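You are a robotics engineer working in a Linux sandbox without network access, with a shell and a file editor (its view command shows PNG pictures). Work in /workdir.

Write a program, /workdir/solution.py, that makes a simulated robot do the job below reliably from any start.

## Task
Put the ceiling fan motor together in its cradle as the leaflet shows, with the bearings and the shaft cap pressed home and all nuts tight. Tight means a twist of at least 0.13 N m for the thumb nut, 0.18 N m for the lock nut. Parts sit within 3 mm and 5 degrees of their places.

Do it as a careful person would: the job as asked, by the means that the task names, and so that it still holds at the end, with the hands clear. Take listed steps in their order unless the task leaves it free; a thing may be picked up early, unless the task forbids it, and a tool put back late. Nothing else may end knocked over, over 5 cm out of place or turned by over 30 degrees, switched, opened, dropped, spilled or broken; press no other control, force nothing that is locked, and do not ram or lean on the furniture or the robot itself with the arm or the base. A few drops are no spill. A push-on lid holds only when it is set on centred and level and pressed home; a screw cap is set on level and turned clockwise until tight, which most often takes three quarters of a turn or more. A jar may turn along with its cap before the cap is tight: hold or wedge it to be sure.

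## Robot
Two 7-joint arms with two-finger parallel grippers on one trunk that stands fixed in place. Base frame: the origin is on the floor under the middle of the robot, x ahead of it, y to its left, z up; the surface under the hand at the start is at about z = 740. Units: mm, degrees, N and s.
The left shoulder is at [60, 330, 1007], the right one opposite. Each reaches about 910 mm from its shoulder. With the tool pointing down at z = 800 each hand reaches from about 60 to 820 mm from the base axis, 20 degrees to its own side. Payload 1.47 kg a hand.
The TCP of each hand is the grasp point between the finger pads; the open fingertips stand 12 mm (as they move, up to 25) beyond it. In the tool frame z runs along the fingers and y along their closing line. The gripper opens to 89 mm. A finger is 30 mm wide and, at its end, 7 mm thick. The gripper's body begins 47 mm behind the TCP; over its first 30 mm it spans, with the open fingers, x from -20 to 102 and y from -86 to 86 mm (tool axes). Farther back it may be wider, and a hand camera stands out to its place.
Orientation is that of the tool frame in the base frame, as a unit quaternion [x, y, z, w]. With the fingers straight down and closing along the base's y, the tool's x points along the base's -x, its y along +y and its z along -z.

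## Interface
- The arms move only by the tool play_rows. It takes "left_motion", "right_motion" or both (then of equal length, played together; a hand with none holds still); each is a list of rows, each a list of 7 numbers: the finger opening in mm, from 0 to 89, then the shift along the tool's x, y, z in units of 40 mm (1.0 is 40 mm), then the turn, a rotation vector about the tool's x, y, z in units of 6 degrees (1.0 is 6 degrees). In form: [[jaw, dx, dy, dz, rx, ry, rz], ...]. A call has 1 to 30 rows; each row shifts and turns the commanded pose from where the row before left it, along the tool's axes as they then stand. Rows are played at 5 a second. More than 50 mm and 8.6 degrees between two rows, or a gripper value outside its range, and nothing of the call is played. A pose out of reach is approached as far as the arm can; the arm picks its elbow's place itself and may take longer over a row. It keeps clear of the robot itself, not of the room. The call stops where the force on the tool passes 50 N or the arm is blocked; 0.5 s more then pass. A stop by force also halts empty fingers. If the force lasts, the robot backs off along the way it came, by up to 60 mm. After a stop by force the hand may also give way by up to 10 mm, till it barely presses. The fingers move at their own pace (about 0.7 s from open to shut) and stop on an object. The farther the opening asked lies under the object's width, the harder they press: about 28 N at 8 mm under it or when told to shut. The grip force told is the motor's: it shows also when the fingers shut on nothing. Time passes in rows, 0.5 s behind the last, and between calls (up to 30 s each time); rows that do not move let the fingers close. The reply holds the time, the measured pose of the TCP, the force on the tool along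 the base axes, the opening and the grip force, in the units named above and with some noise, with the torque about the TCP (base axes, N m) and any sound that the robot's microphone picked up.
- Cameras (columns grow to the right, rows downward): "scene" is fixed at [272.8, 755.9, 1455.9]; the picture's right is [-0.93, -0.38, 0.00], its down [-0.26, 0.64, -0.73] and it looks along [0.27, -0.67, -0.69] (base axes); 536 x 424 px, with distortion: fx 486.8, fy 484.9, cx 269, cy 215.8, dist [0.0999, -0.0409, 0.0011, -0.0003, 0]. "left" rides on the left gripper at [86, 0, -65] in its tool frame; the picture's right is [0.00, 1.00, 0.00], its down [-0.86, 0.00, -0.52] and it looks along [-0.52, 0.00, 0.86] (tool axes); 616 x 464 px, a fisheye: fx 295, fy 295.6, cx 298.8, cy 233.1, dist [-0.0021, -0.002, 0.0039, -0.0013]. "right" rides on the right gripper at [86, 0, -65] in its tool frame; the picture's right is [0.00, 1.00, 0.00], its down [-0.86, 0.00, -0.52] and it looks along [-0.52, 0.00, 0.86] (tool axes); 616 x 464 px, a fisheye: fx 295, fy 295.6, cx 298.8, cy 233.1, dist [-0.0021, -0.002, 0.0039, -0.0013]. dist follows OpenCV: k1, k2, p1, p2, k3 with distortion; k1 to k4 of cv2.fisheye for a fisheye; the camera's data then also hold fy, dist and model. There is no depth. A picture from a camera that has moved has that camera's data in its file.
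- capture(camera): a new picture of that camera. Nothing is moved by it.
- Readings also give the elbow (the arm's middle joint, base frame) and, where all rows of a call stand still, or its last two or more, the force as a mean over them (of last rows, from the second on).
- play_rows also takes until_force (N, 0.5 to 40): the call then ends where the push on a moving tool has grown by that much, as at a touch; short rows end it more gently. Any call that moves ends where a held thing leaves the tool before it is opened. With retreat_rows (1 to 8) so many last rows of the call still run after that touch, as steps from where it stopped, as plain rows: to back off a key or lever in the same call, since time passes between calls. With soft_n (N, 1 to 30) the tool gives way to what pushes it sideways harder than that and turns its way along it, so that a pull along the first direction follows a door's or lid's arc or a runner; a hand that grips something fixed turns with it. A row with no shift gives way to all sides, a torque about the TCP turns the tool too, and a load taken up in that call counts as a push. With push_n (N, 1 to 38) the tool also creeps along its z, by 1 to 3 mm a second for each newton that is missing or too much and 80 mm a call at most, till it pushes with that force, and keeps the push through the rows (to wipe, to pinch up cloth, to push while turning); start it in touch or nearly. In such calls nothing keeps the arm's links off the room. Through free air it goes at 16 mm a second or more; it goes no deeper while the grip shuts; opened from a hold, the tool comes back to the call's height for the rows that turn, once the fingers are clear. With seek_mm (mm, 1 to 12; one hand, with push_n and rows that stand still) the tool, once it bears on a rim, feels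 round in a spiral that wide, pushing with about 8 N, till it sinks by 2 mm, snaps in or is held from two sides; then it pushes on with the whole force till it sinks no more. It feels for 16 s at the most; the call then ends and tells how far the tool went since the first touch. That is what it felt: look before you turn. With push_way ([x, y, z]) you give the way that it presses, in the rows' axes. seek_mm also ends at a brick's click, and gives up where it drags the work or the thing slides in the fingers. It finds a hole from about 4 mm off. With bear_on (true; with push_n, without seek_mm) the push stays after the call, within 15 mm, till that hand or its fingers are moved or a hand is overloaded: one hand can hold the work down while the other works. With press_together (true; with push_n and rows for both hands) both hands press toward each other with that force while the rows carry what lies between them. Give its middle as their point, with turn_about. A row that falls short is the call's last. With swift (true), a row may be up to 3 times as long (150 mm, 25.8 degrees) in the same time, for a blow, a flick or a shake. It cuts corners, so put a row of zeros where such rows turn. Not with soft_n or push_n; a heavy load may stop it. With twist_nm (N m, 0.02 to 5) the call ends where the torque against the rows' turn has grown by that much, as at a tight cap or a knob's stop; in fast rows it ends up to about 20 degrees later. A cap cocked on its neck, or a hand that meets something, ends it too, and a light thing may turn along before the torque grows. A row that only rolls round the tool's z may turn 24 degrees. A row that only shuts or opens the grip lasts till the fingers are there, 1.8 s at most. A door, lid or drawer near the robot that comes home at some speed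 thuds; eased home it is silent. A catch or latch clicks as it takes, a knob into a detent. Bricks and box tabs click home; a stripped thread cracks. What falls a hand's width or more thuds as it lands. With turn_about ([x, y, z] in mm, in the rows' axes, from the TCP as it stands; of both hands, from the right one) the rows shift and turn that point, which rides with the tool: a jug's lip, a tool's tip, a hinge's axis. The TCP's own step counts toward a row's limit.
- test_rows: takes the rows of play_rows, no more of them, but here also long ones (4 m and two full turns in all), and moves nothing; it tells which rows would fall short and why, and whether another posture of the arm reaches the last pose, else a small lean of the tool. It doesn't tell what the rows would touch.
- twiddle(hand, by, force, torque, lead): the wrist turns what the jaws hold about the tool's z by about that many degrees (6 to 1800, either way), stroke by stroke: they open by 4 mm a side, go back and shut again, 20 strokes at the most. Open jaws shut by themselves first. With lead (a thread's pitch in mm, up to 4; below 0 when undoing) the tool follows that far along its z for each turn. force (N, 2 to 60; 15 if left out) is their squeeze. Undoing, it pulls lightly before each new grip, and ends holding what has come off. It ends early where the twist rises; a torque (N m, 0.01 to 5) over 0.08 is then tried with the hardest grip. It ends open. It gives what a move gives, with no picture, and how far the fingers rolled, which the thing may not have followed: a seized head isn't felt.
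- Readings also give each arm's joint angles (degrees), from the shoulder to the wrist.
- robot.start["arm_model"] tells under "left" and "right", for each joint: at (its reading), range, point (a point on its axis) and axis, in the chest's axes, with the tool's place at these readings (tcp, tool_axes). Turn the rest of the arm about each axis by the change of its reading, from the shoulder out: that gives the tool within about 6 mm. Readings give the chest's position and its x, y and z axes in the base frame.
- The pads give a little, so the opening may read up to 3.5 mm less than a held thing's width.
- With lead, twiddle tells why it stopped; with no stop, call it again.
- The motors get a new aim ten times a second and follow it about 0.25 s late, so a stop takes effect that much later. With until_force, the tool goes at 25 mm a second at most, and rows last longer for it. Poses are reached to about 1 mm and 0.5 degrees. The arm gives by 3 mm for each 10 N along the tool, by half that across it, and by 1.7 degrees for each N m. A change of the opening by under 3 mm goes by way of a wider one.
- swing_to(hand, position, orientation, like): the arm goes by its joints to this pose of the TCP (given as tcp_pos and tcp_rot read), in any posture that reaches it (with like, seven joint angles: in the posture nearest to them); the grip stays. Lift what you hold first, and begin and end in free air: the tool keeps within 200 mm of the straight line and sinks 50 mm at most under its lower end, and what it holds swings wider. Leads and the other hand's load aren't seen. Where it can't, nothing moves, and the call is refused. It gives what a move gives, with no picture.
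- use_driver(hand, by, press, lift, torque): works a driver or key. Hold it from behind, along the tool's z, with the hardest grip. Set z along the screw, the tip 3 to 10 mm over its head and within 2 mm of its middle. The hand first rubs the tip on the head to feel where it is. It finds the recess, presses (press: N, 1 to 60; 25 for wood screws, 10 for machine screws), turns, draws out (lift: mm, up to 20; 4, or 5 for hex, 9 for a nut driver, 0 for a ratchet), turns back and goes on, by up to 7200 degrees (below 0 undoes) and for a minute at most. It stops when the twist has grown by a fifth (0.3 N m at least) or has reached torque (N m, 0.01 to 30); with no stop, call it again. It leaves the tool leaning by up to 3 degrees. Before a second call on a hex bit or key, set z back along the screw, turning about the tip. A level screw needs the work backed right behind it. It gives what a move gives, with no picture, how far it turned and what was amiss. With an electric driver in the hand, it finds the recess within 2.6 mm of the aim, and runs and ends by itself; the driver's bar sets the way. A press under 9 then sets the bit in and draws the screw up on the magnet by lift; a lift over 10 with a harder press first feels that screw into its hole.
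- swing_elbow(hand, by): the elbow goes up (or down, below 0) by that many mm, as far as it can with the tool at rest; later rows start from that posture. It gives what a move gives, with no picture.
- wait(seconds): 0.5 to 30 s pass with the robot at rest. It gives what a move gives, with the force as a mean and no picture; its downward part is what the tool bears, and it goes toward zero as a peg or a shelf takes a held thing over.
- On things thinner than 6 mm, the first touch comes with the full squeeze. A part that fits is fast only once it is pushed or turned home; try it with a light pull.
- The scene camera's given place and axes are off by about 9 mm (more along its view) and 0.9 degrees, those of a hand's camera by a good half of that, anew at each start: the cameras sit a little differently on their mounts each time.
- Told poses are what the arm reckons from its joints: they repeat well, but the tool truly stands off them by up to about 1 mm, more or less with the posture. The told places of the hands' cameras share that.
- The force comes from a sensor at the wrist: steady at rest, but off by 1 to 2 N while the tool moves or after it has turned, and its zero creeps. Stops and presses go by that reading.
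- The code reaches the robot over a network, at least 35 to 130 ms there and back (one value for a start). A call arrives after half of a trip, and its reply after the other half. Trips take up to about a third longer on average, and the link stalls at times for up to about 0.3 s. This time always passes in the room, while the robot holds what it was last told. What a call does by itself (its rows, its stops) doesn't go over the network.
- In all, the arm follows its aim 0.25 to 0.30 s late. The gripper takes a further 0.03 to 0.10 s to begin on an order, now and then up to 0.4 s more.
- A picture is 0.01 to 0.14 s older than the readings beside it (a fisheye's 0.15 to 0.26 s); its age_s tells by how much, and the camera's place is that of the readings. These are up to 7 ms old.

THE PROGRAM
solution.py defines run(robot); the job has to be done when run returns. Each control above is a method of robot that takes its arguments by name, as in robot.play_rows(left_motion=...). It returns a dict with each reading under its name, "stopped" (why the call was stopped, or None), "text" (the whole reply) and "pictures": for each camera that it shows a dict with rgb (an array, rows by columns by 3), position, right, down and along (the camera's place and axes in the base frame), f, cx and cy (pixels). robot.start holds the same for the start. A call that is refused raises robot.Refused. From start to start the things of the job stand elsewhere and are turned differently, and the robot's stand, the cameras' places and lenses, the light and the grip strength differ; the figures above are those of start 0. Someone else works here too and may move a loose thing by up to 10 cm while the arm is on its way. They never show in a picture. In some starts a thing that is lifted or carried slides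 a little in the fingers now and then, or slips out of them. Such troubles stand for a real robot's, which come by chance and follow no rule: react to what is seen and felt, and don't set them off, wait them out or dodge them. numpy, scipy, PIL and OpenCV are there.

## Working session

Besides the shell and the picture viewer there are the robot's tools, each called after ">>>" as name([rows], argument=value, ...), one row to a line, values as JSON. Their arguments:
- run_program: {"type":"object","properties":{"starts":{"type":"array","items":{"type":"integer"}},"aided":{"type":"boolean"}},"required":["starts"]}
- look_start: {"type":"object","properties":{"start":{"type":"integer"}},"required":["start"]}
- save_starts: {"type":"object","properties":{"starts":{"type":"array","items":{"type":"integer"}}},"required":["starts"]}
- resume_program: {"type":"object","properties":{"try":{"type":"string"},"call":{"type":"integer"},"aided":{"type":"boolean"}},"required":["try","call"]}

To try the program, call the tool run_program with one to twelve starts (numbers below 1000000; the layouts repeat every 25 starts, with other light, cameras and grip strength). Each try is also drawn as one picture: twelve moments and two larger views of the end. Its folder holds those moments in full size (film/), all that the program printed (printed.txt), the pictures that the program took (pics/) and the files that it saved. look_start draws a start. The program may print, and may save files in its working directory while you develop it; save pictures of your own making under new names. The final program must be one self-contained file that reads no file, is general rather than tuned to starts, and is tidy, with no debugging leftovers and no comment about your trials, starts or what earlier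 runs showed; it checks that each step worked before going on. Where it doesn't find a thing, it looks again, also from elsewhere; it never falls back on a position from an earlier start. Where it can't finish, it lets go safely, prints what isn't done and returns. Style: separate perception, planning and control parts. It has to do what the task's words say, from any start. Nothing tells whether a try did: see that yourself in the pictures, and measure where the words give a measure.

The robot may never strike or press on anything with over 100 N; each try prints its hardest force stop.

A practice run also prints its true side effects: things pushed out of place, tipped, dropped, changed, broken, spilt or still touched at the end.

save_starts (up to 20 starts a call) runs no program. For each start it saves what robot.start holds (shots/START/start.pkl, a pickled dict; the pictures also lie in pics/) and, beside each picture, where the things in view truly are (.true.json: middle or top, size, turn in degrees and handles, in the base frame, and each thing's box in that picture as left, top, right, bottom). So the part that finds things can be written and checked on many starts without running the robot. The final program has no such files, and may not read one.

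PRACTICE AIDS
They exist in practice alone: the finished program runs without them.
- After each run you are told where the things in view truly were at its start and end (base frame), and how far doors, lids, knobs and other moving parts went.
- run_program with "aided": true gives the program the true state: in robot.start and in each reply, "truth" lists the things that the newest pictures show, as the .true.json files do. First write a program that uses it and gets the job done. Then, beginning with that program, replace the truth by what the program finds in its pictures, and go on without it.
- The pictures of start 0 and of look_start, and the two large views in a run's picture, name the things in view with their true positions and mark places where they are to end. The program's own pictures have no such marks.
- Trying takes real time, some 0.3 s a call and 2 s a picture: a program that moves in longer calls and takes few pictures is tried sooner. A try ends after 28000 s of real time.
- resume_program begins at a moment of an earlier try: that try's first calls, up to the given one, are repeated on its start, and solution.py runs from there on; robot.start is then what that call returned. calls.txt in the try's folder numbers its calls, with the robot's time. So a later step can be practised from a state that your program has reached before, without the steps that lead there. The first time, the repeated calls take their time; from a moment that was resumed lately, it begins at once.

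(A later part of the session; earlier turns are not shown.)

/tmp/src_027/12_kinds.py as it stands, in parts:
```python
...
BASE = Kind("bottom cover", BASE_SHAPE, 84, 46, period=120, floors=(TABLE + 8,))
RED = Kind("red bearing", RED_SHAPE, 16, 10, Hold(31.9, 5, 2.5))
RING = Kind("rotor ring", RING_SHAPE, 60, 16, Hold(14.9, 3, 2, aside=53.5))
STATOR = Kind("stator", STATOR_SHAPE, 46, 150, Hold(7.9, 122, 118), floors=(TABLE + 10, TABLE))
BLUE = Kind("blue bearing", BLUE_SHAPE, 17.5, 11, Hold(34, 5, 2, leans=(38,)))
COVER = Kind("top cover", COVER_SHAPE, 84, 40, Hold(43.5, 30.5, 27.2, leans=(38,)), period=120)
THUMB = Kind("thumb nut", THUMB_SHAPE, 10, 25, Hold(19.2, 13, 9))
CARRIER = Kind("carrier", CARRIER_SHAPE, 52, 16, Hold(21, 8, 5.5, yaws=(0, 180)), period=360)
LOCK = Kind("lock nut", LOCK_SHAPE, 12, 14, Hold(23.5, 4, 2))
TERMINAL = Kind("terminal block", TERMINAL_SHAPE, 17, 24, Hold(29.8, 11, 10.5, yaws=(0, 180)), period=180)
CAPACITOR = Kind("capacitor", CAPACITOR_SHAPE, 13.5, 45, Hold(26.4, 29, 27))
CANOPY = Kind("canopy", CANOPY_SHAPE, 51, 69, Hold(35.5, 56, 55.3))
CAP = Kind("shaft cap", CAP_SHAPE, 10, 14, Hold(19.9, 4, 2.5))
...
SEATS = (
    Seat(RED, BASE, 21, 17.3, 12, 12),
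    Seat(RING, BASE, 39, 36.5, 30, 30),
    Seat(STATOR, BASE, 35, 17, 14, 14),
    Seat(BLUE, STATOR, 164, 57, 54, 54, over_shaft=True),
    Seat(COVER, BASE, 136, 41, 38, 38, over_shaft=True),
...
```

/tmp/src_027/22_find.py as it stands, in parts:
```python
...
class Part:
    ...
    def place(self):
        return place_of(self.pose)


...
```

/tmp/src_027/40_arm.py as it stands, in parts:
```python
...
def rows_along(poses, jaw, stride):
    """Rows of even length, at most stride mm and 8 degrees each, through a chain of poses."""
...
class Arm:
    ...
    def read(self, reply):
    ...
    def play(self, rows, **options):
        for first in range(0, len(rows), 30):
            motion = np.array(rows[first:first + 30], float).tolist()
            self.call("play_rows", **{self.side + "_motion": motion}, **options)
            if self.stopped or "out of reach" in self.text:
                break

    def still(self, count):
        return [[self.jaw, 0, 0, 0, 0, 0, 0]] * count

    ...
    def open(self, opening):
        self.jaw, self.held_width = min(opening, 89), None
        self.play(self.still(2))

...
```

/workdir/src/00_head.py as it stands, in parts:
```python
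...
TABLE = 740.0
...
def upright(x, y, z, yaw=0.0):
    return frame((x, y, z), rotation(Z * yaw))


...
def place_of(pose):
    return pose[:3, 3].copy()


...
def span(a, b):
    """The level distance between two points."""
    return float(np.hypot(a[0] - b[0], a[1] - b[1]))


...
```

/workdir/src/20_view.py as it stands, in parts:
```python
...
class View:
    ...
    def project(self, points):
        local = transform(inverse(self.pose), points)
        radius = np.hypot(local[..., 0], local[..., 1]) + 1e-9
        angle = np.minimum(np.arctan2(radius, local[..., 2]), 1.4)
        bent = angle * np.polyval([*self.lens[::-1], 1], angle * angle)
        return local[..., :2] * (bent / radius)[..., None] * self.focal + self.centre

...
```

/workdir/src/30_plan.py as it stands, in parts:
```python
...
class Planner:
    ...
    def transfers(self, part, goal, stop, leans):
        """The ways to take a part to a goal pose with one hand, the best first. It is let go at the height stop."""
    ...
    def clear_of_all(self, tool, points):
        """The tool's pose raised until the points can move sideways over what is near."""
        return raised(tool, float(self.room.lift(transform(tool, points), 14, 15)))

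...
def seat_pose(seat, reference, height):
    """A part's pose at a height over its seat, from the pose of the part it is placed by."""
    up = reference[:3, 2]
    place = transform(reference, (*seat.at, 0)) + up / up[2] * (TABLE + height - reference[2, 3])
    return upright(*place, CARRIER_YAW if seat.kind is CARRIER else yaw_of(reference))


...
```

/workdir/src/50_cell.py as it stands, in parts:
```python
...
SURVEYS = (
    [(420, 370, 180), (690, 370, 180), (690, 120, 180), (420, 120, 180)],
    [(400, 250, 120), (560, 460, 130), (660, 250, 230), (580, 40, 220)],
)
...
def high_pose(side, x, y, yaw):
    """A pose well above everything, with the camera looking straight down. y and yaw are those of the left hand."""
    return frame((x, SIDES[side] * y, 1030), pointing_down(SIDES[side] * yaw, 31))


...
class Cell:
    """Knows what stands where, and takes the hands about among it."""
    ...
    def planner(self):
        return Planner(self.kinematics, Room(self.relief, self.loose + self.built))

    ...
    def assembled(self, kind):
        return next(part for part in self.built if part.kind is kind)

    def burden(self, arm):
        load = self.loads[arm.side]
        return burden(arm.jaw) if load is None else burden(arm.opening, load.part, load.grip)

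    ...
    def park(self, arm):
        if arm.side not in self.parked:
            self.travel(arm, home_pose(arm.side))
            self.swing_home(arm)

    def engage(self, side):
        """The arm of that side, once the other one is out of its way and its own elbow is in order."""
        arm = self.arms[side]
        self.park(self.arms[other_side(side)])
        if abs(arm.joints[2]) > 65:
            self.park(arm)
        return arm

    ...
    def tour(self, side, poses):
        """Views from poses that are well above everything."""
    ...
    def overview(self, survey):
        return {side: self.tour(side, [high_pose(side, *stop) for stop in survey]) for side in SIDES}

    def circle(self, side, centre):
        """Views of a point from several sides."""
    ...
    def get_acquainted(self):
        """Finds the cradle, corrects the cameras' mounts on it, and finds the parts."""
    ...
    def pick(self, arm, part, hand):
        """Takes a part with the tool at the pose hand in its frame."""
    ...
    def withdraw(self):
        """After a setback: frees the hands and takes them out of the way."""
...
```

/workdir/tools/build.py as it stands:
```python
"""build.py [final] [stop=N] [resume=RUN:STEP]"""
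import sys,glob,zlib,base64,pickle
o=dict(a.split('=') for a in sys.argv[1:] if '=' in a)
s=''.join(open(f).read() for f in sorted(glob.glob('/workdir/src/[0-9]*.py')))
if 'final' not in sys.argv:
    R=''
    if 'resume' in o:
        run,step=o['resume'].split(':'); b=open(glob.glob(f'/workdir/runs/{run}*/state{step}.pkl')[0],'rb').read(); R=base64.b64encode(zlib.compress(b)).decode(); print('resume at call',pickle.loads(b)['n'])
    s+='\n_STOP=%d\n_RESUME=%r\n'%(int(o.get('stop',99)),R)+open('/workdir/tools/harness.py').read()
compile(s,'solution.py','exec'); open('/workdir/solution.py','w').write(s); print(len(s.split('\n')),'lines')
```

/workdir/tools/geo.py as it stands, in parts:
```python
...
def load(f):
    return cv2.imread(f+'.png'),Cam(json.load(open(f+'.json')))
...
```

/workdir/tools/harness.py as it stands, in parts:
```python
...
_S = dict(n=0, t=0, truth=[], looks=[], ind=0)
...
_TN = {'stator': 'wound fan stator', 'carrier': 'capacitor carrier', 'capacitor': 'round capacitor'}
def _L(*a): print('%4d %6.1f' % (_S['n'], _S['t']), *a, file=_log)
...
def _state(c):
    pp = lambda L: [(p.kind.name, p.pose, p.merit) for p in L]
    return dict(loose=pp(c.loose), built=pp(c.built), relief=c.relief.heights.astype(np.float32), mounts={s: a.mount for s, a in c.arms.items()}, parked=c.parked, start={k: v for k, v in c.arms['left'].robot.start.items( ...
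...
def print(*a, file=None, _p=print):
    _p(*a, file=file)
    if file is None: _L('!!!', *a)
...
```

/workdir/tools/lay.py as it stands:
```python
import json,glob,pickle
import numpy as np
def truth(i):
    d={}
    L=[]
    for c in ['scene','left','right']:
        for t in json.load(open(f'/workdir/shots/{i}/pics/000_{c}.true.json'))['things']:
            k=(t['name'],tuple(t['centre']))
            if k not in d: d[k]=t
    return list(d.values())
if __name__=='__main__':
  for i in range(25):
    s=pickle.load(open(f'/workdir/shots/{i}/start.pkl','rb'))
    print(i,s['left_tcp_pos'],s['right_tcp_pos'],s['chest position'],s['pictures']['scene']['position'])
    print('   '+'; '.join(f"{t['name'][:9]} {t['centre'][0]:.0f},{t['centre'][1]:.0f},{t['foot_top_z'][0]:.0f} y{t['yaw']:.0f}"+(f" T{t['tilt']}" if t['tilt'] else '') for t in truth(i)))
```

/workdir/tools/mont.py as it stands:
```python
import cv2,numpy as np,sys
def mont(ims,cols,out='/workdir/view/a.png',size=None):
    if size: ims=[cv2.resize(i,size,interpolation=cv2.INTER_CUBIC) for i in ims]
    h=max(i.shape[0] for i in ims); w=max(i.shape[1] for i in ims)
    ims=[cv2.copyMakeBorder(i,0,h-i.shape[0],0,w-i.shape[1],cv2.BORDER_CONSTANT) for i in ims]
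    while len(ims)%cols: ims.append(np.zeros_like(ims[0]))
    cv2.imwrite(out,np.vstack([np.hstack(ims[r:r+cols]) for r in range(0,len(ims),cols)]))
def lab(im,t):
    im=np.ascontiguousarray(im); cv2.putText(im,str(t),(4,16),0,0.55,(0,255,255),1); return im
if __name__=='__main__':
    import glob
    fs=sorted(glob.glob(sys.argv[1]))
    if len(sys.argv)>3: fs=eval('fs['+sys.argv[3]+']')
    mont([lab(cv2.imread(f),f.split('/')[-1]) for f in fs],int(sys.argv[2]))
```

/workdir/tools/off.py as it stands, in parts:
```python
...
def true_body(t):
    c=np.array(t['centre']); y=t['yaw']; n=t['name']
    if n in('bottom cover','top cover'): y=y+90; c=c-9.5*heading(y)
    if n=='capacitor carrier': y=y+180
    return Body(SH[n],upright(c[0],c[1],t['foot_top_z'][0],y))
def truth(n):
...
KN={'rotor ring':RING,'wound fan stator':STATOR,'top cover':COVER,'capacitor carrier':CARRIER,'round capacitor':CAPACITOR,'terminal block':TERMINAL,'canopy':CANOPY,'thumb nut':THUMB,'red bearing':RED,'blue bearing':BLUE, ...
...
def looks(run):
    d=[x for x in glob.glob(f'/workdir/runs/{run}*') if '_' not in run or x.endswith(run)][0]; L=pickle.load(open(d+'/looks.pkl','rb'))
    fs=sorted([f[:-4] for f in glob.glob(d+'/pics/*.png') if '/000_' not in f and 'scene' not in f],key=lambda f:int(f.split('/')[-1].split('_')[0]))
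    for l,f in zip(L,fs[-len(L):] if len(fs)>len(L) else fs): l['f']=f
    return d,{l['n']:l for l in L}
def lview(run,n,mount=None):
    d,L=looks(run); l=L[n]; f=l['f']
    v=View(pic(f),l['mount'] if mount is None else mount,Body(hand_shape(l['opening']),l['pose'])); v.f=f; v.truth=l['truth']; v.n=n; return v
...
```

```bash
cd /workdir && python3 - <<'E'
s=open('tools/build.py').read()
s=s.replace("if 'final' not in sys.argv:\n","if 'exp' in o: s+=open(o['exp']).read()\nif 'final' not in sys.argv:\n")
open('tools/build.py','w').write(s)
E
cat > tools/x_drop.py <<'E'


def run(robot):
    cell = Cell(robot); cell.get_acquainted(); base = cell.assembled(BASE)
    rng = np.random.default_rng(int(abs(cell.loose[0].place[0]) * 100))
    big = list(rng.permutation([RED, BLUE, CANOPY, CARRIER, COVER, RING]))[:2] + [STATOR]
    for kind in [THUMB, CAPACITOR, TERMINAL, CAP, LOCK, THUMB] + big:
        try:
            seat = [s for s in SEATS if s.kind is kind][0]
            goal = seat_pose(seat, base.pose, seat.rest)
            found = sorted([(w, p) for p in cell.loose if p.kind is kind for w in cell.planner.transfers(p, goal, TABLE + seat.stop, kind.hold.leans)], key=lambda c: c[0].cost)
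            if not found: continue
            way, part = found[0]; arm = cell.engage(way.side); cell.pick(arm, part, way.hand)
            hover = cell.planner.clear_of_all(seat_pose(seat, base.pose, seat.entry) @ upright(0, 0, 0, way.turn) @ way.hand, cell.burden(arm))
            route = cell.planner.route(arm.side, arm.pose, hover, cell.burden(arm), TABLE + 20)
            rows = rows_along([arm.pose, *route], 0, 20); cut = int(len(rows) * rng.uniform(0, 0.85))
            rows = rows[:cut] + [[kind.hold.width + 7, *r[1:]] for r in rows[cut:cut + 3]]
            arm.held_width = None; foot = arm.pose; load = cell.loads[arm.side]; cell.loads[arm.side] = None
            arm.jaw = kind.hold.width + 7; arm.play(rows + arm.still(3)); at = place_of(arm.pose @ load.grip)
            cell.park(arm); views = cell.tour(arm.side, [high_pose(arm.side, *SURVEYS[0][2])])
            c = [t for t in _S['truth'] if t['name'] == _TN.get(kind.name, kind.name) and all(span(t['centre'], p.place) > 8 for p in cell.loose)]
            c.sort(key=lambda t: span(t['centre'], at))
            _L('DROP', kind.name, 'at', at, c[:1])
            centre = np.array(c[0]['centre'], float) if c else at * (1, 1, 0) + TABLE * Z
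            if centre[2] > 700: cell.circle(arm.side, centre + rng.normal(0, 5, 3))
            _L('CIRCLED', kind.name)
        except Setback as s:
            print(kind.name, s); cell.withdraw()
    _L('SURVEY'); cell.overview(SURVEYS[0]); cell.overview(SURVEYS[1])
    _pk.dump(_state(cell), open('state0.pkl', 'wb'))
E
python3 tools/build.py exp=tools/x_drop.py
```

```text
2046 lines
```

>>> run_program(starts=[301,303,307,308,311,314,319,323], aided=true)

```text
start 301: the program ran to its end; ended at 707 s after 447 calls; force stops 0; side effects: none; picture: runs/028_start301/film.png
truly, at the start (base frame, mm): rotor ring middle [760.0, 362.0, 748.0], turned -14.0 degrees; wound fan stator middle [713.0, 148.0, 825.0], turned -93.0 degrees; top cover middle [467.0, 219.0, 760.0], turned -6.0 degrees; capacitor carrier middle [592.0, -156.0, 748.0], turned -83.0 degrees; round capacitor middle [599.0, 142.0, 762.0], turned 171.0 degrees; terminal block middle [458.0, -125.0, 752.0], turned -113.0 degrees; canopy middle [643.0, -310.0, 774.0], turned -126.0 degrees; thumb nut middle [470.0, -338.0, 752.0], turned -42.0 degrees; thumb nut middle [470.0, -69.0, 752.0], turned 42.0 degrees; thumb nut middle [408.0, 87.0, 752.0], turned 105.0 degrees; red bearing middle [590.0, 201.0, 745.0], turned -108.0 degrees; blue bearing middle [698.0, -124.0, 745.0], turned 177.0 degrees; lock nut middle [491.0, -257.0, 747.0], turned 2.0 degrees; shaft cap middle [710.0, -171.0, 747.0], turned 162.0 degrees; bottom cover middle [591.0, 20.0, 771.0], turned -90.0 degrees; wooden stator ring middle [713.0, 148.0, 750.0], turned -93.0 degrees
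truly, at the end (base frame, mm): rotor ring middle [582.0, 153.0, 755.0], turned -31.0 degrees; wound fan stator middle [712.0, 145.0, 825.0], turned -93.0 degrees; top cover middle [467.0, 219.0, 760.0], turned -6.0 degrees; capacitor carrier middle [592.0, -156.0, 748.0], turned -83.0 degrees; round capacitor middle [591.0, 24.0, 771.0], turned -61.0 degrees; terminal block middle [603.0, -3.0, 764.0], turned -45.0 degrees; canopy middle [643.0, -310.0, 774.0], turned -126.0 degrees; thumb nut middle [470.0, -338.0, 752.0], turned -42.0 degrees; thumb nut middle [569.0, -12.0, 762.0], turned -15.0 degrees; thumb nut middle [548.0, 29.0, 762.0], turned -125.0 degrees; red bearing middle [590.0, 203.0, 745.0], turned -107.0 degrees; blue bearing middle [698.0, -124.0, 745.0], turned 177.0 degrees; lock nut middle [512.0, -204.0, 747.0], turned 1.0 degrees; shaft cap middle [710.0, -171.0, 747.0], turned 149.0 degrees; black knob nut middle [502.0, -570.0, 858.0], turned -90.0 degrees; bearing bridge middle [502.0, -610.0, 837.0], turned -90.0 degrees
red bearing the red bearing is not where it was

start 303: the program ran to its end; ended at 733 s after 461 calls; force stops 0; side effects: none; picture: runs/028_start303/film.png
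truly, at the start (base frame, mm): rotor ring middle [814.0, 319.0, 748.0], turned -57.0 degrees; wound fan stator middle [717.0, 148.0, 825.0], turned -107.0 degrees; top cover middle [525.0, 223.0, 760.0], turned 55.0 degrees; capacitor carrier middle [587.0, -210.0, 748.0], turned -90.0 degrees; round capacitor middle [573.0, -385.0, 762.0], turned -103.0 degrees; terminal block middle [480.0, -160.0, 752.0], turned 58.0 degrees; canopy middle [825.0, -347.0, 774.0], turned 152.0 degrees; thumb nut middle [713.0, -130.0, 752.0], turned -86.0 degrees; thumb nut middle [387.0, 57.0, 752.0], turned -98.0 degrees; thumb nut middle [668.0, -229.0, 752.0], turned 136.0 degrees; red bearing middle [721.0, -239.0, 745.0], turned -33.0 degrees; blue bearing middle [640.0, -341.0, 745.0], turned -159.0 degrees; lock nut middle [468.0, -75.0, 747.0], turned 12.0 degrees; shaft cap middle [504.0, -281.0, 747.0], turned -23.0 degrees; bottom cover middle [591.0, -30.0, 771.0], turned -90.0 degrees
truly, at the end (base frame, mm): rotor ring middle [814.0, 319.0, 748.0], turned -57.0 degrees; wound fan stator middle [667.0, 62.0, 814.0], turned -106.0 degrees; top cover middle [541.0, 153.0, 760.0], turned 47.0 degrees; capacitor carrier middle [587.0, -210.0, 748.0], turned -90.0 degrees; round capacitor middle [568.0, -281.0, 762.0], turned -90.0 degrees; terminal block middle [489.0, -139.0, 755.0], turned 16.0 degrees; canopy middle [825.0, -347.0, 774.0], turned 152.0 degrees; thumb nut middle [713.0, -130.0, 752.0], turned -86.0 degrees; thumb nut middle [490.0, 22.0, 750.0], turned -91.0 degrees; thumb nut middle [666.0, -180.0, 752.0], turned 132.0 degrees; red bearing middle [721.0, -239.0, 745.0], turned -33.0 degrees; blue bearing middle [621.0, -244.0, 748.0], turned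 -147.0 degrees; lock nut middle [462.0, -90.0, 751.0], turned -25.0 degrees; shaft cap middle [507.0, -92.0, 749.0], turned 146.0 degrees; black knob nut middle [502.0, -620.0, 858.0], turned -90.0 degrees; bearing bridge middle [502.0, -660.0, 837.0], turned -90.0 degrees

start 307: the program ran to its end; ended at 735 s after 464 calls; force stops 0; side effects: none; picture: runs/028_start307/film.png
truly, at the start (base frame, mm): rotor ring middle [693.0, 399.0, 748.0], turned 8.0 degrees; wound fan stator middle [675.0, 223.0, 825.0], turned -75.0 degrees; top cover middle [481.0, 292.0, 760.0], turned 1.0 degrees; capacitor carrier middle [563.0, -132.0, 748.0], turned 136.0 degrees; round capacitor middle [675.0, -220.0, 762.0], turned -32.0 degrees; terminal block middle [738.0, 108.0, 752.0], turned 151.0 degrees; canopy middle [386.0, -11.0, 774.0], turned 110.0 degrees; thumb nut middle [712.0, -103.0, 752.0], turned -91.0 degrees; thumb nut middle [587.0, 222.0, 752.0], turned -153.0 degrees; thumb nut middle [530.0, -272.0, 752.0], turned 148.0 degrees; red bearing middle [751.0, -20.0, 745.0], turned 88.0 degrees; blue bearing middle [610.0, -249.0, 745.0], turned -6.0 degrees; lock nut middle [669.0, -44.0, 747.0], turned 52.0 degrees; shaft cap middle [415.0, -155.0, 747.0], turned 110.0 degrees; bottom cover middle [591.0, 70.0, 771.0], turned -90.0 degrees; black knob nut middle [502.0, -520.0, 858.0], turned -90.0 degrees
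truly, at the end (base frame, mm): rotor ring middle [693.0, 399.0, 748.0], turned 8.0 degrees; wound fan stator middle [624.0, 183.0, 813.0], turned -85.0 degrees; top cover middle [481.0, 292.0, 760.0], turned 1.0 degrees; capacitor carrier middle [563.0, -132.0, 748.0], turned 136.0 degrees; round capacitor middle [634.0, -73.0, 762.0], turned -44.0 degrees; terminal block middle [690.0, 152.0, 748.0], turned -117.0 degrees; canopy middle [380.0, -21.0, 774.0], turned 92.0 degrees; thumb nut middle [707.0, -86.0, 752.0], turned -87.0 degrees; thumb nut middle [556.0, 179.0, 752.0], turned -77.0 degrees; thumb nut middle [530.0, -272.0, 752.0], turned 148.0 degrees; red bearing middle [751.0, -20.0, 745.0], turned 88.0 degrees; blue bearing middle [600.0, -112.0, 748.0], turned 3.0 degrees; lock nut middle [611.0, 47.0, 763.0], turned 34.0 degrees; shaft cap middle [501.0, -8.0, 747.0], turned 110.0 degrees; black knob nut middle [502.0, -520.0, 858.0], turned -90.0 degrees; bearing bridge middle [502.0, -560.0, 837.0], turned -90.0 degrees

start 308: the program ran to its end; ended at 695 s after 441 calls; force stops 0; side effects: none; picture: runs/028_start308/film.png
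truly, at the start (base frame, mm): rotor ring middle [787.0, 457.0, 748.0], turned 65.0 degrees; wound fan stator middle [729.0, 219.0, 825.0], turned -93.0 degrees; top cover middle [550.0, 404.0, 760.0], turned 64.0 degrees; capacitor carrier middle [679.0, -38.0, 748.0], turned -80.0 degrees; round capacitor middle [801.0, -220.0, 762.0], turned -158.0 degrees; terminal block middle [447.0, 167.0, 752.0], turned -31.0 degrees; canopy middle [631.0, -233.0, 774.0], turned 166.0 degrees; thumb nut middle [425.0, -31.0, 752.0], turned 100.0 degrees; thumb nut middle [524.0, -109.0, 752.0], turned 16.0 degrees; thumb nut middle [363.0, -261.0, 752.0], turned 139.0 degrees; red bearing middle [556.0, 266.0, 745.0], turned 57.0 degrees; blue bearing middle [640.0, 246.0, 745.0], turned -26.0 degrees; lock nut middle [386.0, 171.0, 747.0], turned 87.0 degrees; shaft cap middle [446.0, -85.0, 747.0], turned 6.0 degrees; black knob nut middle [502.0, -470.0, 858.0], turned -90.0 degrees; bottom cover middle [591.0, 120.0, 771.0], turned -90.0 degrees
truly, at the end (base frame, mm): rotor ring middle [787.0, 457.0, 748.0], turned 65.0 degrees; wound fan stator middle [725.0, 216.0, 825.0], turned -94.0 degrees; top cover middle [550.0, 404.0, 760.0], turned 64.0 degrees; capacitor carrier middle [679.0, -38.0, 748.0], turned -80.0 degrees; round capacitor middle [541.0, -82.0, 753.0], turned -164.0 degrees; terminal block middle [552.0, 124.0, 764.0], turned -21.0 degrees; canopy middle [622.0, -176.0, 774.0], turned 173.0 degrees; thumb nut middle [577.0, 85.0, 763.0], turned 129.0 degrees; thumb nut middle [524.0, -109.0, 752.0], turned 14.0 degrees; thumb nut middle [363.0, -261.0, 752.0], turned 139.0 degrees; red bearing middle [558.0, 269.0, 745.0], turned 58.0 degrees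; blue bearing middle [642.0, 225.0, 745.0], turned -39.0 degrees; lock nut middle [536.0, 250.0, 747.0], turned -150.0 degrees; shaft cap middle [558.0, 101.0, 762.0], turned -138.0 degrees; black knob nut middle [502.0, -470.0, 858.0], turned -90.0 degrees; black knob nut middle [502.0, -550.0, 858.0], turned -90.0 degrees
thumb nut the hand met something at the thumb nut

start 311: the program ran to its end; ended at 773 s after 470 calls; force stops 0; side effects: none; picture: runs/028_start311/film.png
truly, at the start (base frame, mm): rotor ring middle [764.0, 294.0, 748.0], turned 118.0 degrees; wound fan stator middle [724.0, 130.0, 825.0], turned -82.0 degrees; top cover middle [340.0, 111.0, 760.0], turned 75.0 degrees; capacitor carrier middle [579.0, -188.0, 748.0], turned -96.0 degrees; round capacitor middle [752.0, -120.0, 762.0], turned -150.0 degrees; terminal block middle [499.0, -365.0, 752.0], turned 135.0 degrees; canopy middle [590.0, -334.0, 774.0], turned -92.0 degrees; thumb nut middle [638.0, -429.0, 752.0], turned -129.0 degrees; thumb nut middle [408.0, -438.0, 752.0], turned 154.0 degrees; thumb nut middle [681.0, -148.0, 752.0], turned -20.0 degrees; red bearing middle [573.0, 182.0, 745.0], turned -81.0 degrees; blue bearing middle [399.0, -116.0, 745.0], turned 3.0 degrees; lock nut middle [719.0, -268.0, 747.0], turned -159.0 degrees; shaft cap middle [796.0, -288.0, 747.0], turned 24.0 degrees; bottom cover middle [591.0, -30.0, 771.0], turned -90.0 degrees; nylon spacer middle [507.0, 405.0, 746.0], turned -90.0 degrees
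truly, at the end (base frame, mm): rotor ring middle [729.0, 275.0, 748.0], turned 114.0 degrees; wound fan stator middle [656.0, 71.0, 814.0], turned -97.0 degrees; top cover middle [340.0, 111.0, 760.0], turned 75.0 degrees; capacitor carrier middle [579.0, -188.0, 748.0], turned -96.0 degrees; round capacitor middle [708.0, -103.0, 762.0], turned -124.0 degrees; terminal block middle [467.0, -198.0, 748.0], turned 69.0 degrees; canopy middle [590.0, -334.0, 774.0], turned -92.0 degrees; thumb nut middle [638.0, -429.0, 752.0], turned -129.0 degrees; thumb nut middle [502.0, -254.0, 752.0], turned 97.0 degrees; thumb nut middle [670.0, -93.0, 752.0], turned -19.0 degrees; red bearing middle [573.0, 182.0, 745.0], turned -81.0 degrees; blue bearing middle [484.0, -69.0, 745.0], turned 14.0 degrees; lock nut middle [698.0, -237.0, 747.0], turned -155.0 degrees; shaft cap middle [640.0, -95.0, 747.0], turned 34.0 degrees; black knob nut middle [502.0, -620.0, 858.0], turned -90.0 degrees; bearing bridge middle [502.0, -660.0, 837.0], turned -90.0 degrees

start 314: the program ran to its end; ended at 695 s after 438 calls; force stops 0; side effects: none; picture: runs/028_start314/film.png
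truly, at the start (base frame, mm): rotor ring middle [691.0, 470.0, 748.0], turned 155.0 degrees; wound fan stator middle [721.0, 217.0, 825.0], turned -90.0 degrees; top cover middle [372.0, 304.0, 760.0], turned 105.0 degrees; capacitor carrier middle [613.0, -65.0, 748.0], turned -146.0 degrees; round capacitor middle [722.0, 10.0, 762.0], turned 43.0 degrees; terminal block middle [401.0, -36.0, 752.0], turned 88.0 degrees; canopy middle [590.0, -207.0, 774.0], turned 176.0 degrees; thumb nut middle [457.0, -62.0, 752.0], turned 166.0 degrees; thumb nut middle [369.0, -240.0, 752.0], turned -13.0 degrees; thumb nut middle [585.0, 242.0, 752.0], turned 169.0 degrees; red bearing middle [639.0, 319.0, 745.0], turned -136.0 degrees; blue bearing middle [729.0, 103.0, 745.0], turned 55.0 degrees; lock nut middle [473.0, -187.0, 747.0], turned -10.0 degrees; shaft cap middle [483.0, 133.0, 747.0], turned -165.0 degrees; bottom cover middle [591.0, 120.0, 771.0], turned -90.0 degrees; nylon spacer middle [507.0, 555.0, 746.0], turned -90.0 degrees
truly, at the end (base frame, mm): rotor ring middle [691.0, 470.0, 748.0], turned 155.0 degrees; wound fan stator middle [722.0, 217.0, 825.0], turned -91.0 degrees; top cover middle [522.0, 176.0, 791.0], turned 55.0 degrees; capacitor carrier middle [613.0, -65.0, 748.0], turned -146.0 degrees; round capacitor middle [662.0, 28.0, 762.0], turned 37.0 degrees; terminal block middle [554.0, 140.0, 768.0], turned -48.0 degrees; canopy middle [587.0, -193.0, 774.0], turned -179.0 degrees; thumb nut middle [512.0, -32.0, 752.0], turned 28.0 degrees; thumb nut middle [369.0, -240.0, 752.0], turned -13.0 degrees; red bearing middle [639.0, 319.0, 745.0], turned -136.0 degrees; blue bearing middle [729.0, 103.0, 745.0], turned 55.0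 degrees; lock nut middle [491.0, -126.0, 747.0], turned -12.0 degrees; shaft cap middle [547.0, 117.0, 761.0], turned -41.0 degrees; black knob nut middle [502.0, -470.0, 858.0], turned -90.0 degrees; black knob nut middle [502.0, -550.0, 858.0], turned -90.0 degrees; bearing bridge middle [502.0, -510.0, 837.0], turned -90.0 degrees
capacitor the capacitor is not between the fingers

start 319: the program ran to its end; ended at 675 s after 404 calls; force stops 0; side effects: none; picture: runs/028_start319/film.png
truly, at the start (base frame, mm): rotor ring middle [669.0, 277.0, 748.0], turned -89.0 degrees; wound fan stator middle [717.0, 95.0, 825.0], turned -90.0 degrees; top cover middle [471.0, 149.0, 760.0], turned -106.0 degrees; capacitor carrier middle [383.0, -323.0, 748.0], turned -152.0 degrees; round capacitor middle [723.0, -275.0, 762.0], turned 59.0 degrees; terminal block middle [438.0, -34.0, 752.0], turned -173.0 degrees; canopy middle [533.0, -336.0, 774.0], turned 102.0 degrees; thumb nut middle [624.0, -253.0, 752.0], turned 6.0 degrees; thumb nut middle [717.0, -43.0, 752.0], turned 66.0 degrees; thumb nut middle [613.0, -186.0, 752.0], turned 23.0 degrees; red bearing middle [614.0, 157.0, 745.0], turned 37.0 degrees; blue bearing middle [738.0, -186.0, 745.0], turned 31.0 degrees; lock nut middle [816.0, -285.0, 747.0], turned 63.0 degrees; shaft cap middle [383.0, -183.0, 747.0], turned 81.0 degrees; bottom cover middle [591.0, -30.0, 771.0], turned -90.0 degrees; wooden stator ring middle [717.0, 95.0, 750.0], turned -90.0 degrees
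truly, at the end (base frame, mm): rotor ring middle [669.0, 277.0, 748.0], turned -89.0 degrees; wound fan stator middle [663.0, 64.0, 814.0], turned -105.0 degrees; top cover middle [471.0, 149.0, 760.0], turned -106.0 degrees; capacitor carrier middle [383.0, -323.0, 748.0], turned -152.0 degrees; round capacitor middle [628.0, -167.0, 754.0], turned -91.0 degrees; terminal block middle [438.0, 24.0, 752.0], turned -174.0 degrees; canopy middle [556.0, -213.0, 774.0], turned 138.0 degrees; thumb nut middle [659.0, -209.0, 750.0], turned 51.0 degrees; thumb nut middle [717.0, -43.0, 752.0], turned 66.0 degrees; thumb nut middle [592.0, -130.0, 754.0], turned 62.0 degrees; red bearing middle [614.0, 157.0, 745.0], turned 37.0 degrees; blue bearing middle [660.0, -121.0, 745.0], turned -27.0 degrees; lock nut middle [816.0, -285.0, 747.0], turned 63.0 degrees; shaft cap middle [463.0, -123.0, 747.0], turned 85.0 degrees; black knob nut middle [502.0, -620.0, 858.0], turned -90.0 degrees; bearing bridge middle [502.0, -660.0, 837.0], turned -90.0 degrees
terminal block the terminal block is not between the fingers

start 323: the program ran to its end; ended at 749 s after 448 calls; force stops 0; side effects: none; picture: runs/028_start323/film.png
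truly, at the start (base frame, mm): rotor ring middle [733.0, 420.0, 748.0], turned 104.0 degrees; wound fan stator middle [739.0, 277.0, 825.0], turned -77.0 degrees; top cover middle [538.0, 279.0, 760.0], turned 86.0 degrees; capacitor carrier middle [600.0, -117.0, 748.0], turned -89.0 degrees; round capacitor middle [464.0, 91.0, 762.0], turned 179.0 degrees; terminal block middle [403.0, -239.0, 752.0], turned 165.0 degrees; canopy middle [687.0, -282.0, 774.0], turned 165.0 degrees; thumb nut middle [394.0, -71.0, 752.0], turned 156.0 degrees; thumb nut middle [476.0, 14.0, 752.0], turned 76.0 degrees; thumb nut middle [750.0, -50.0, 752.0], turned 138.0 degrees; red bearing middle [796.0, -114.0, 745.0], turned 120.0 degrees; blue bearing middle [769.0, 71.0, 745.0], turned -116.0 degrees; lock nut middle [500.0, -83.0, 747.0], turned 146.0 degrees; shaft cap middle [508.0, 96.0, 747.0], turned -150.0 degrees; bottom cover middle [641.0, 70.0, 771.0], turned -90.0 degrees; wooden stator ring middle [739.0, 277.0, 750.0], turned -77.0 degrees
truly, at the end (base frame, mm): rotor ring middle [611.0, 243.0, 768.0], turned 81.0 degrees; wound fan stator middle [634.0, 79.0, 832.0], turned -115.0 degrees; top cover middle [538.0, 279.0, 760.0], turned 86.0 degrees; capacitor carrier middle [609.0, -59.0, 756.0], turned -88.0 degrees; round capacitor middle [474.0, 65.0, 753.0], turned 136.0 degrees; terminal block middle [552.0, -47.0, 748.0], turned -155.0 degrees; canopy middle [687.0, -282.0, 774.0], turned 165.0 degrees; thumb nut middle [439.0, -80.0, 752.0], turned 163.0 degrees; thumb nut middle [644.0, 39.0, 762.0], turned 167.0 degrees; thumb nut middle [750.0, -50.0, 752.0], turned 138.0 degrees; red bearing middle [796.0, -114.0, 745.0], turned 120.0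 degrees; blue bearing middle [769.0, 71.0, 745.0], turned -116.0 degrees; lock nut middle [562.0, 8.0, 747.0], turned 136.0 degrees; shaft cap middle [508.0, 96.0, 747.0], turned -150.0 degrees; black knob nut middle [552.0, -520.0, 858.0], turned -90.0 degrees; bearing bridge middle [552.0, -560.0, 837.0], turned -90.0 degrees
shaft cap the hand met something at the shaft cap
```

```bash
cd /workdir; grep -h DROP runs/028_start303/log.txt | head -2 | cut -c1-600; cat > /tmp/drops.py <<'E'
exec(open('/workdir/tools/off.py').read())
import ast
K={k.name:k for k in KN.values()}
DR=[]
for run in sorted(glob.glob('/workdir/runs/028_*')):
    run=run.split('/')[-1]; cur=None
    for l in open(f'/workdir/runs/{run}/log.txt'):
        if m:=re.match(r'\s*(\d+)\s+\S+ DROP (.*?) at \[(.*?)\] (.*)',l):
            t=ast.literal_eval(m.group(4)); cur=dict(run=run,kind=K[m.group(2)],at=np.array(m.group(3).split(),float),t=t[0] if t else None,n0=int(m.group(1)))
        if m:=re.match(r'\s*(\d+)\s+\S+ CIRCLED',l):
            cur['ns']=[n for n in looks(run)[1] if cur['n0']<n<=int(m.group(1))]; DR.append(cur)
E
cat > /tmp/a5.py <<'E'
exec(open('/tmp/drops.py').read())
import collections
d=collections.defaultdict(list); ims=[]
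for i,x in enumerate(DR):
    t=x['t']
    d[x['kind'].name].append('%d:h%.0f>'%(i,x['at'][2]-740)+('none' if not t else 'z%.0f t%.0f d%.0f'%(t['foot_top_z'][0]-740,t['tilt'],span(t['centre'],x['at']))))
    if t and (t['tilt']>8 or t['foot_top_z'][0]>742) and x['ns']:
        v=lview(x['run'],x['ns'][0]); c=v.project(np.array(t['centre'],float)); h=max(x['kind'].radius,x['kind'].height/2,22)*1.6*295/np.linalg.norm(v.eye-t['centre'])
        s=95/h; im=cv2.warpAffine(cv2.imread(v.f+'.png'),np.array([[s,0,95-s*c[0]],[0,s,95-s*c[1]]]),(190,190),flags=cv2.INTER_CUBIC)
        ims.append(lab(np.uint8(255*(im/255.)**.8),'%d %s t%.0f'%(i,x['kind'].name[:6],t['tilt'])))
for k in d: print(k,' | '.join(d[k]))
mont(ims,8)
E
python3 /tmp/a5.py
```

```text
  81  157.3 DROP thumb nut at [ 664.8 -150.9  759.5] [{'name': 'thumb nut', 'centre': [666.0, -180.0, 752.0], 'size': [20.0, 19.0, 25.0], 'yaw': 132.0, 'tilt': 0, 'foot_top_z': [740.0, 765.0]}]
 120  213.5 DROP capacitor at [ 564.8 -233.7  770.4] [{'name': 'round capacitor', 'centre': [568.0, -281.0, 762.0], 'size': [27.0, 27.0, 45.0], 'yaw': -90.0, 'tilt': 0, 'foot_top_z': [740.0, 785.0]}]
thumb nut 0:h41>z8 t90 d36 | 5:h52>z9 t90 d42 | 8:h20>z0 t0 d29 | 13:h28>z-3 t90 d13 | 17:h95>z0 t180 d70 | 22:h20>z0 t0 d57 | 26:h61>z6 t64 d50 | 34:h69>z0 t0 d44 | 39:h29>z0 t180 d107 | 43:h76>z0 t180 d77 | 47:h21>z0 t180 d21 | 51:h44>z0 t0 d48 | 54:h46>z-1 t167 d64 | 58:h69>z12 t0 d49 | 62:h19>z0 t0 d51
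capacitor 1:h80>z7 t104 d32 | 9:h30>z0 t0 d47 | 18:h37>z0 t0 d57 | 27:h63>z-3 t90 d174 | 35:h52>z0 t0 d56 | 52:h52>z-2 t90 d91 | 59:h52>z-5 t90 d70
terminal block 2:h96>z12 t90 d21 | 10:h68>z0 t90 d106 | 19:h68>z0 t90 d67 | 28:h92>z12 t0 d42 | 36:h30>z0 t90 d82 | 44:h76>z12 t114 d53 | 60:h69>z0 t90 d43
shaft cap 3:h25>z0 t0 d54 | 11:h130>z-4 t90 d68 | 20:h115>z0 t0 d60 | 29:h160>z9 t90 d14 | 37:h66>z0 t180 d5 | 45:h146>z22 t103 d11 | 53:h58>z0 t0 d43
lock nut 4:h20>z0 t0 d53 | 12:h144>z0 t90 d103 | 21:h158>z8 t90 d23 | 30:h129>z0 t0 d118 | 38:h19>z0 t0 d50 | 46:h19>z0 t0 d53 | 61:h83>z0 t0 d19
rotor ring 6:h66>z3 t3 d73 | 40:h82>z0 t0 d63 | 63:h67>z-8 t21 d53
stator 7:h39>z10 t0 d48 | 16:h55>z-22 t36 d94 | 25:h45>z-22 t43 d101 | 33:h55>z10 t0 d61 | 42:h54>z-22 t37 d115 | 50:h55>z10 t0 d67 | 57:h56>z-22 t37 d93 | 65:h40>z4 t17 d10
top cover 14:h68>z0 t0 d66 | 48:h101>z17 t11 d36
blue bearing 15:h30>z3 t0 d60 | 23:h32>z3 t0 d51 | 31:h88>z0 t0 d47 | 41:h99>z0 t0 d39 | 56:h130>z0 t180 d79
canopy 24:h96>z0 t180 d191 | 32:h24>z0 t0 d60 | 49:h30>z0 t0 d61 | 55:h69>z0 t0 d127
carrier 64:h81>z-2 t9 d53
```

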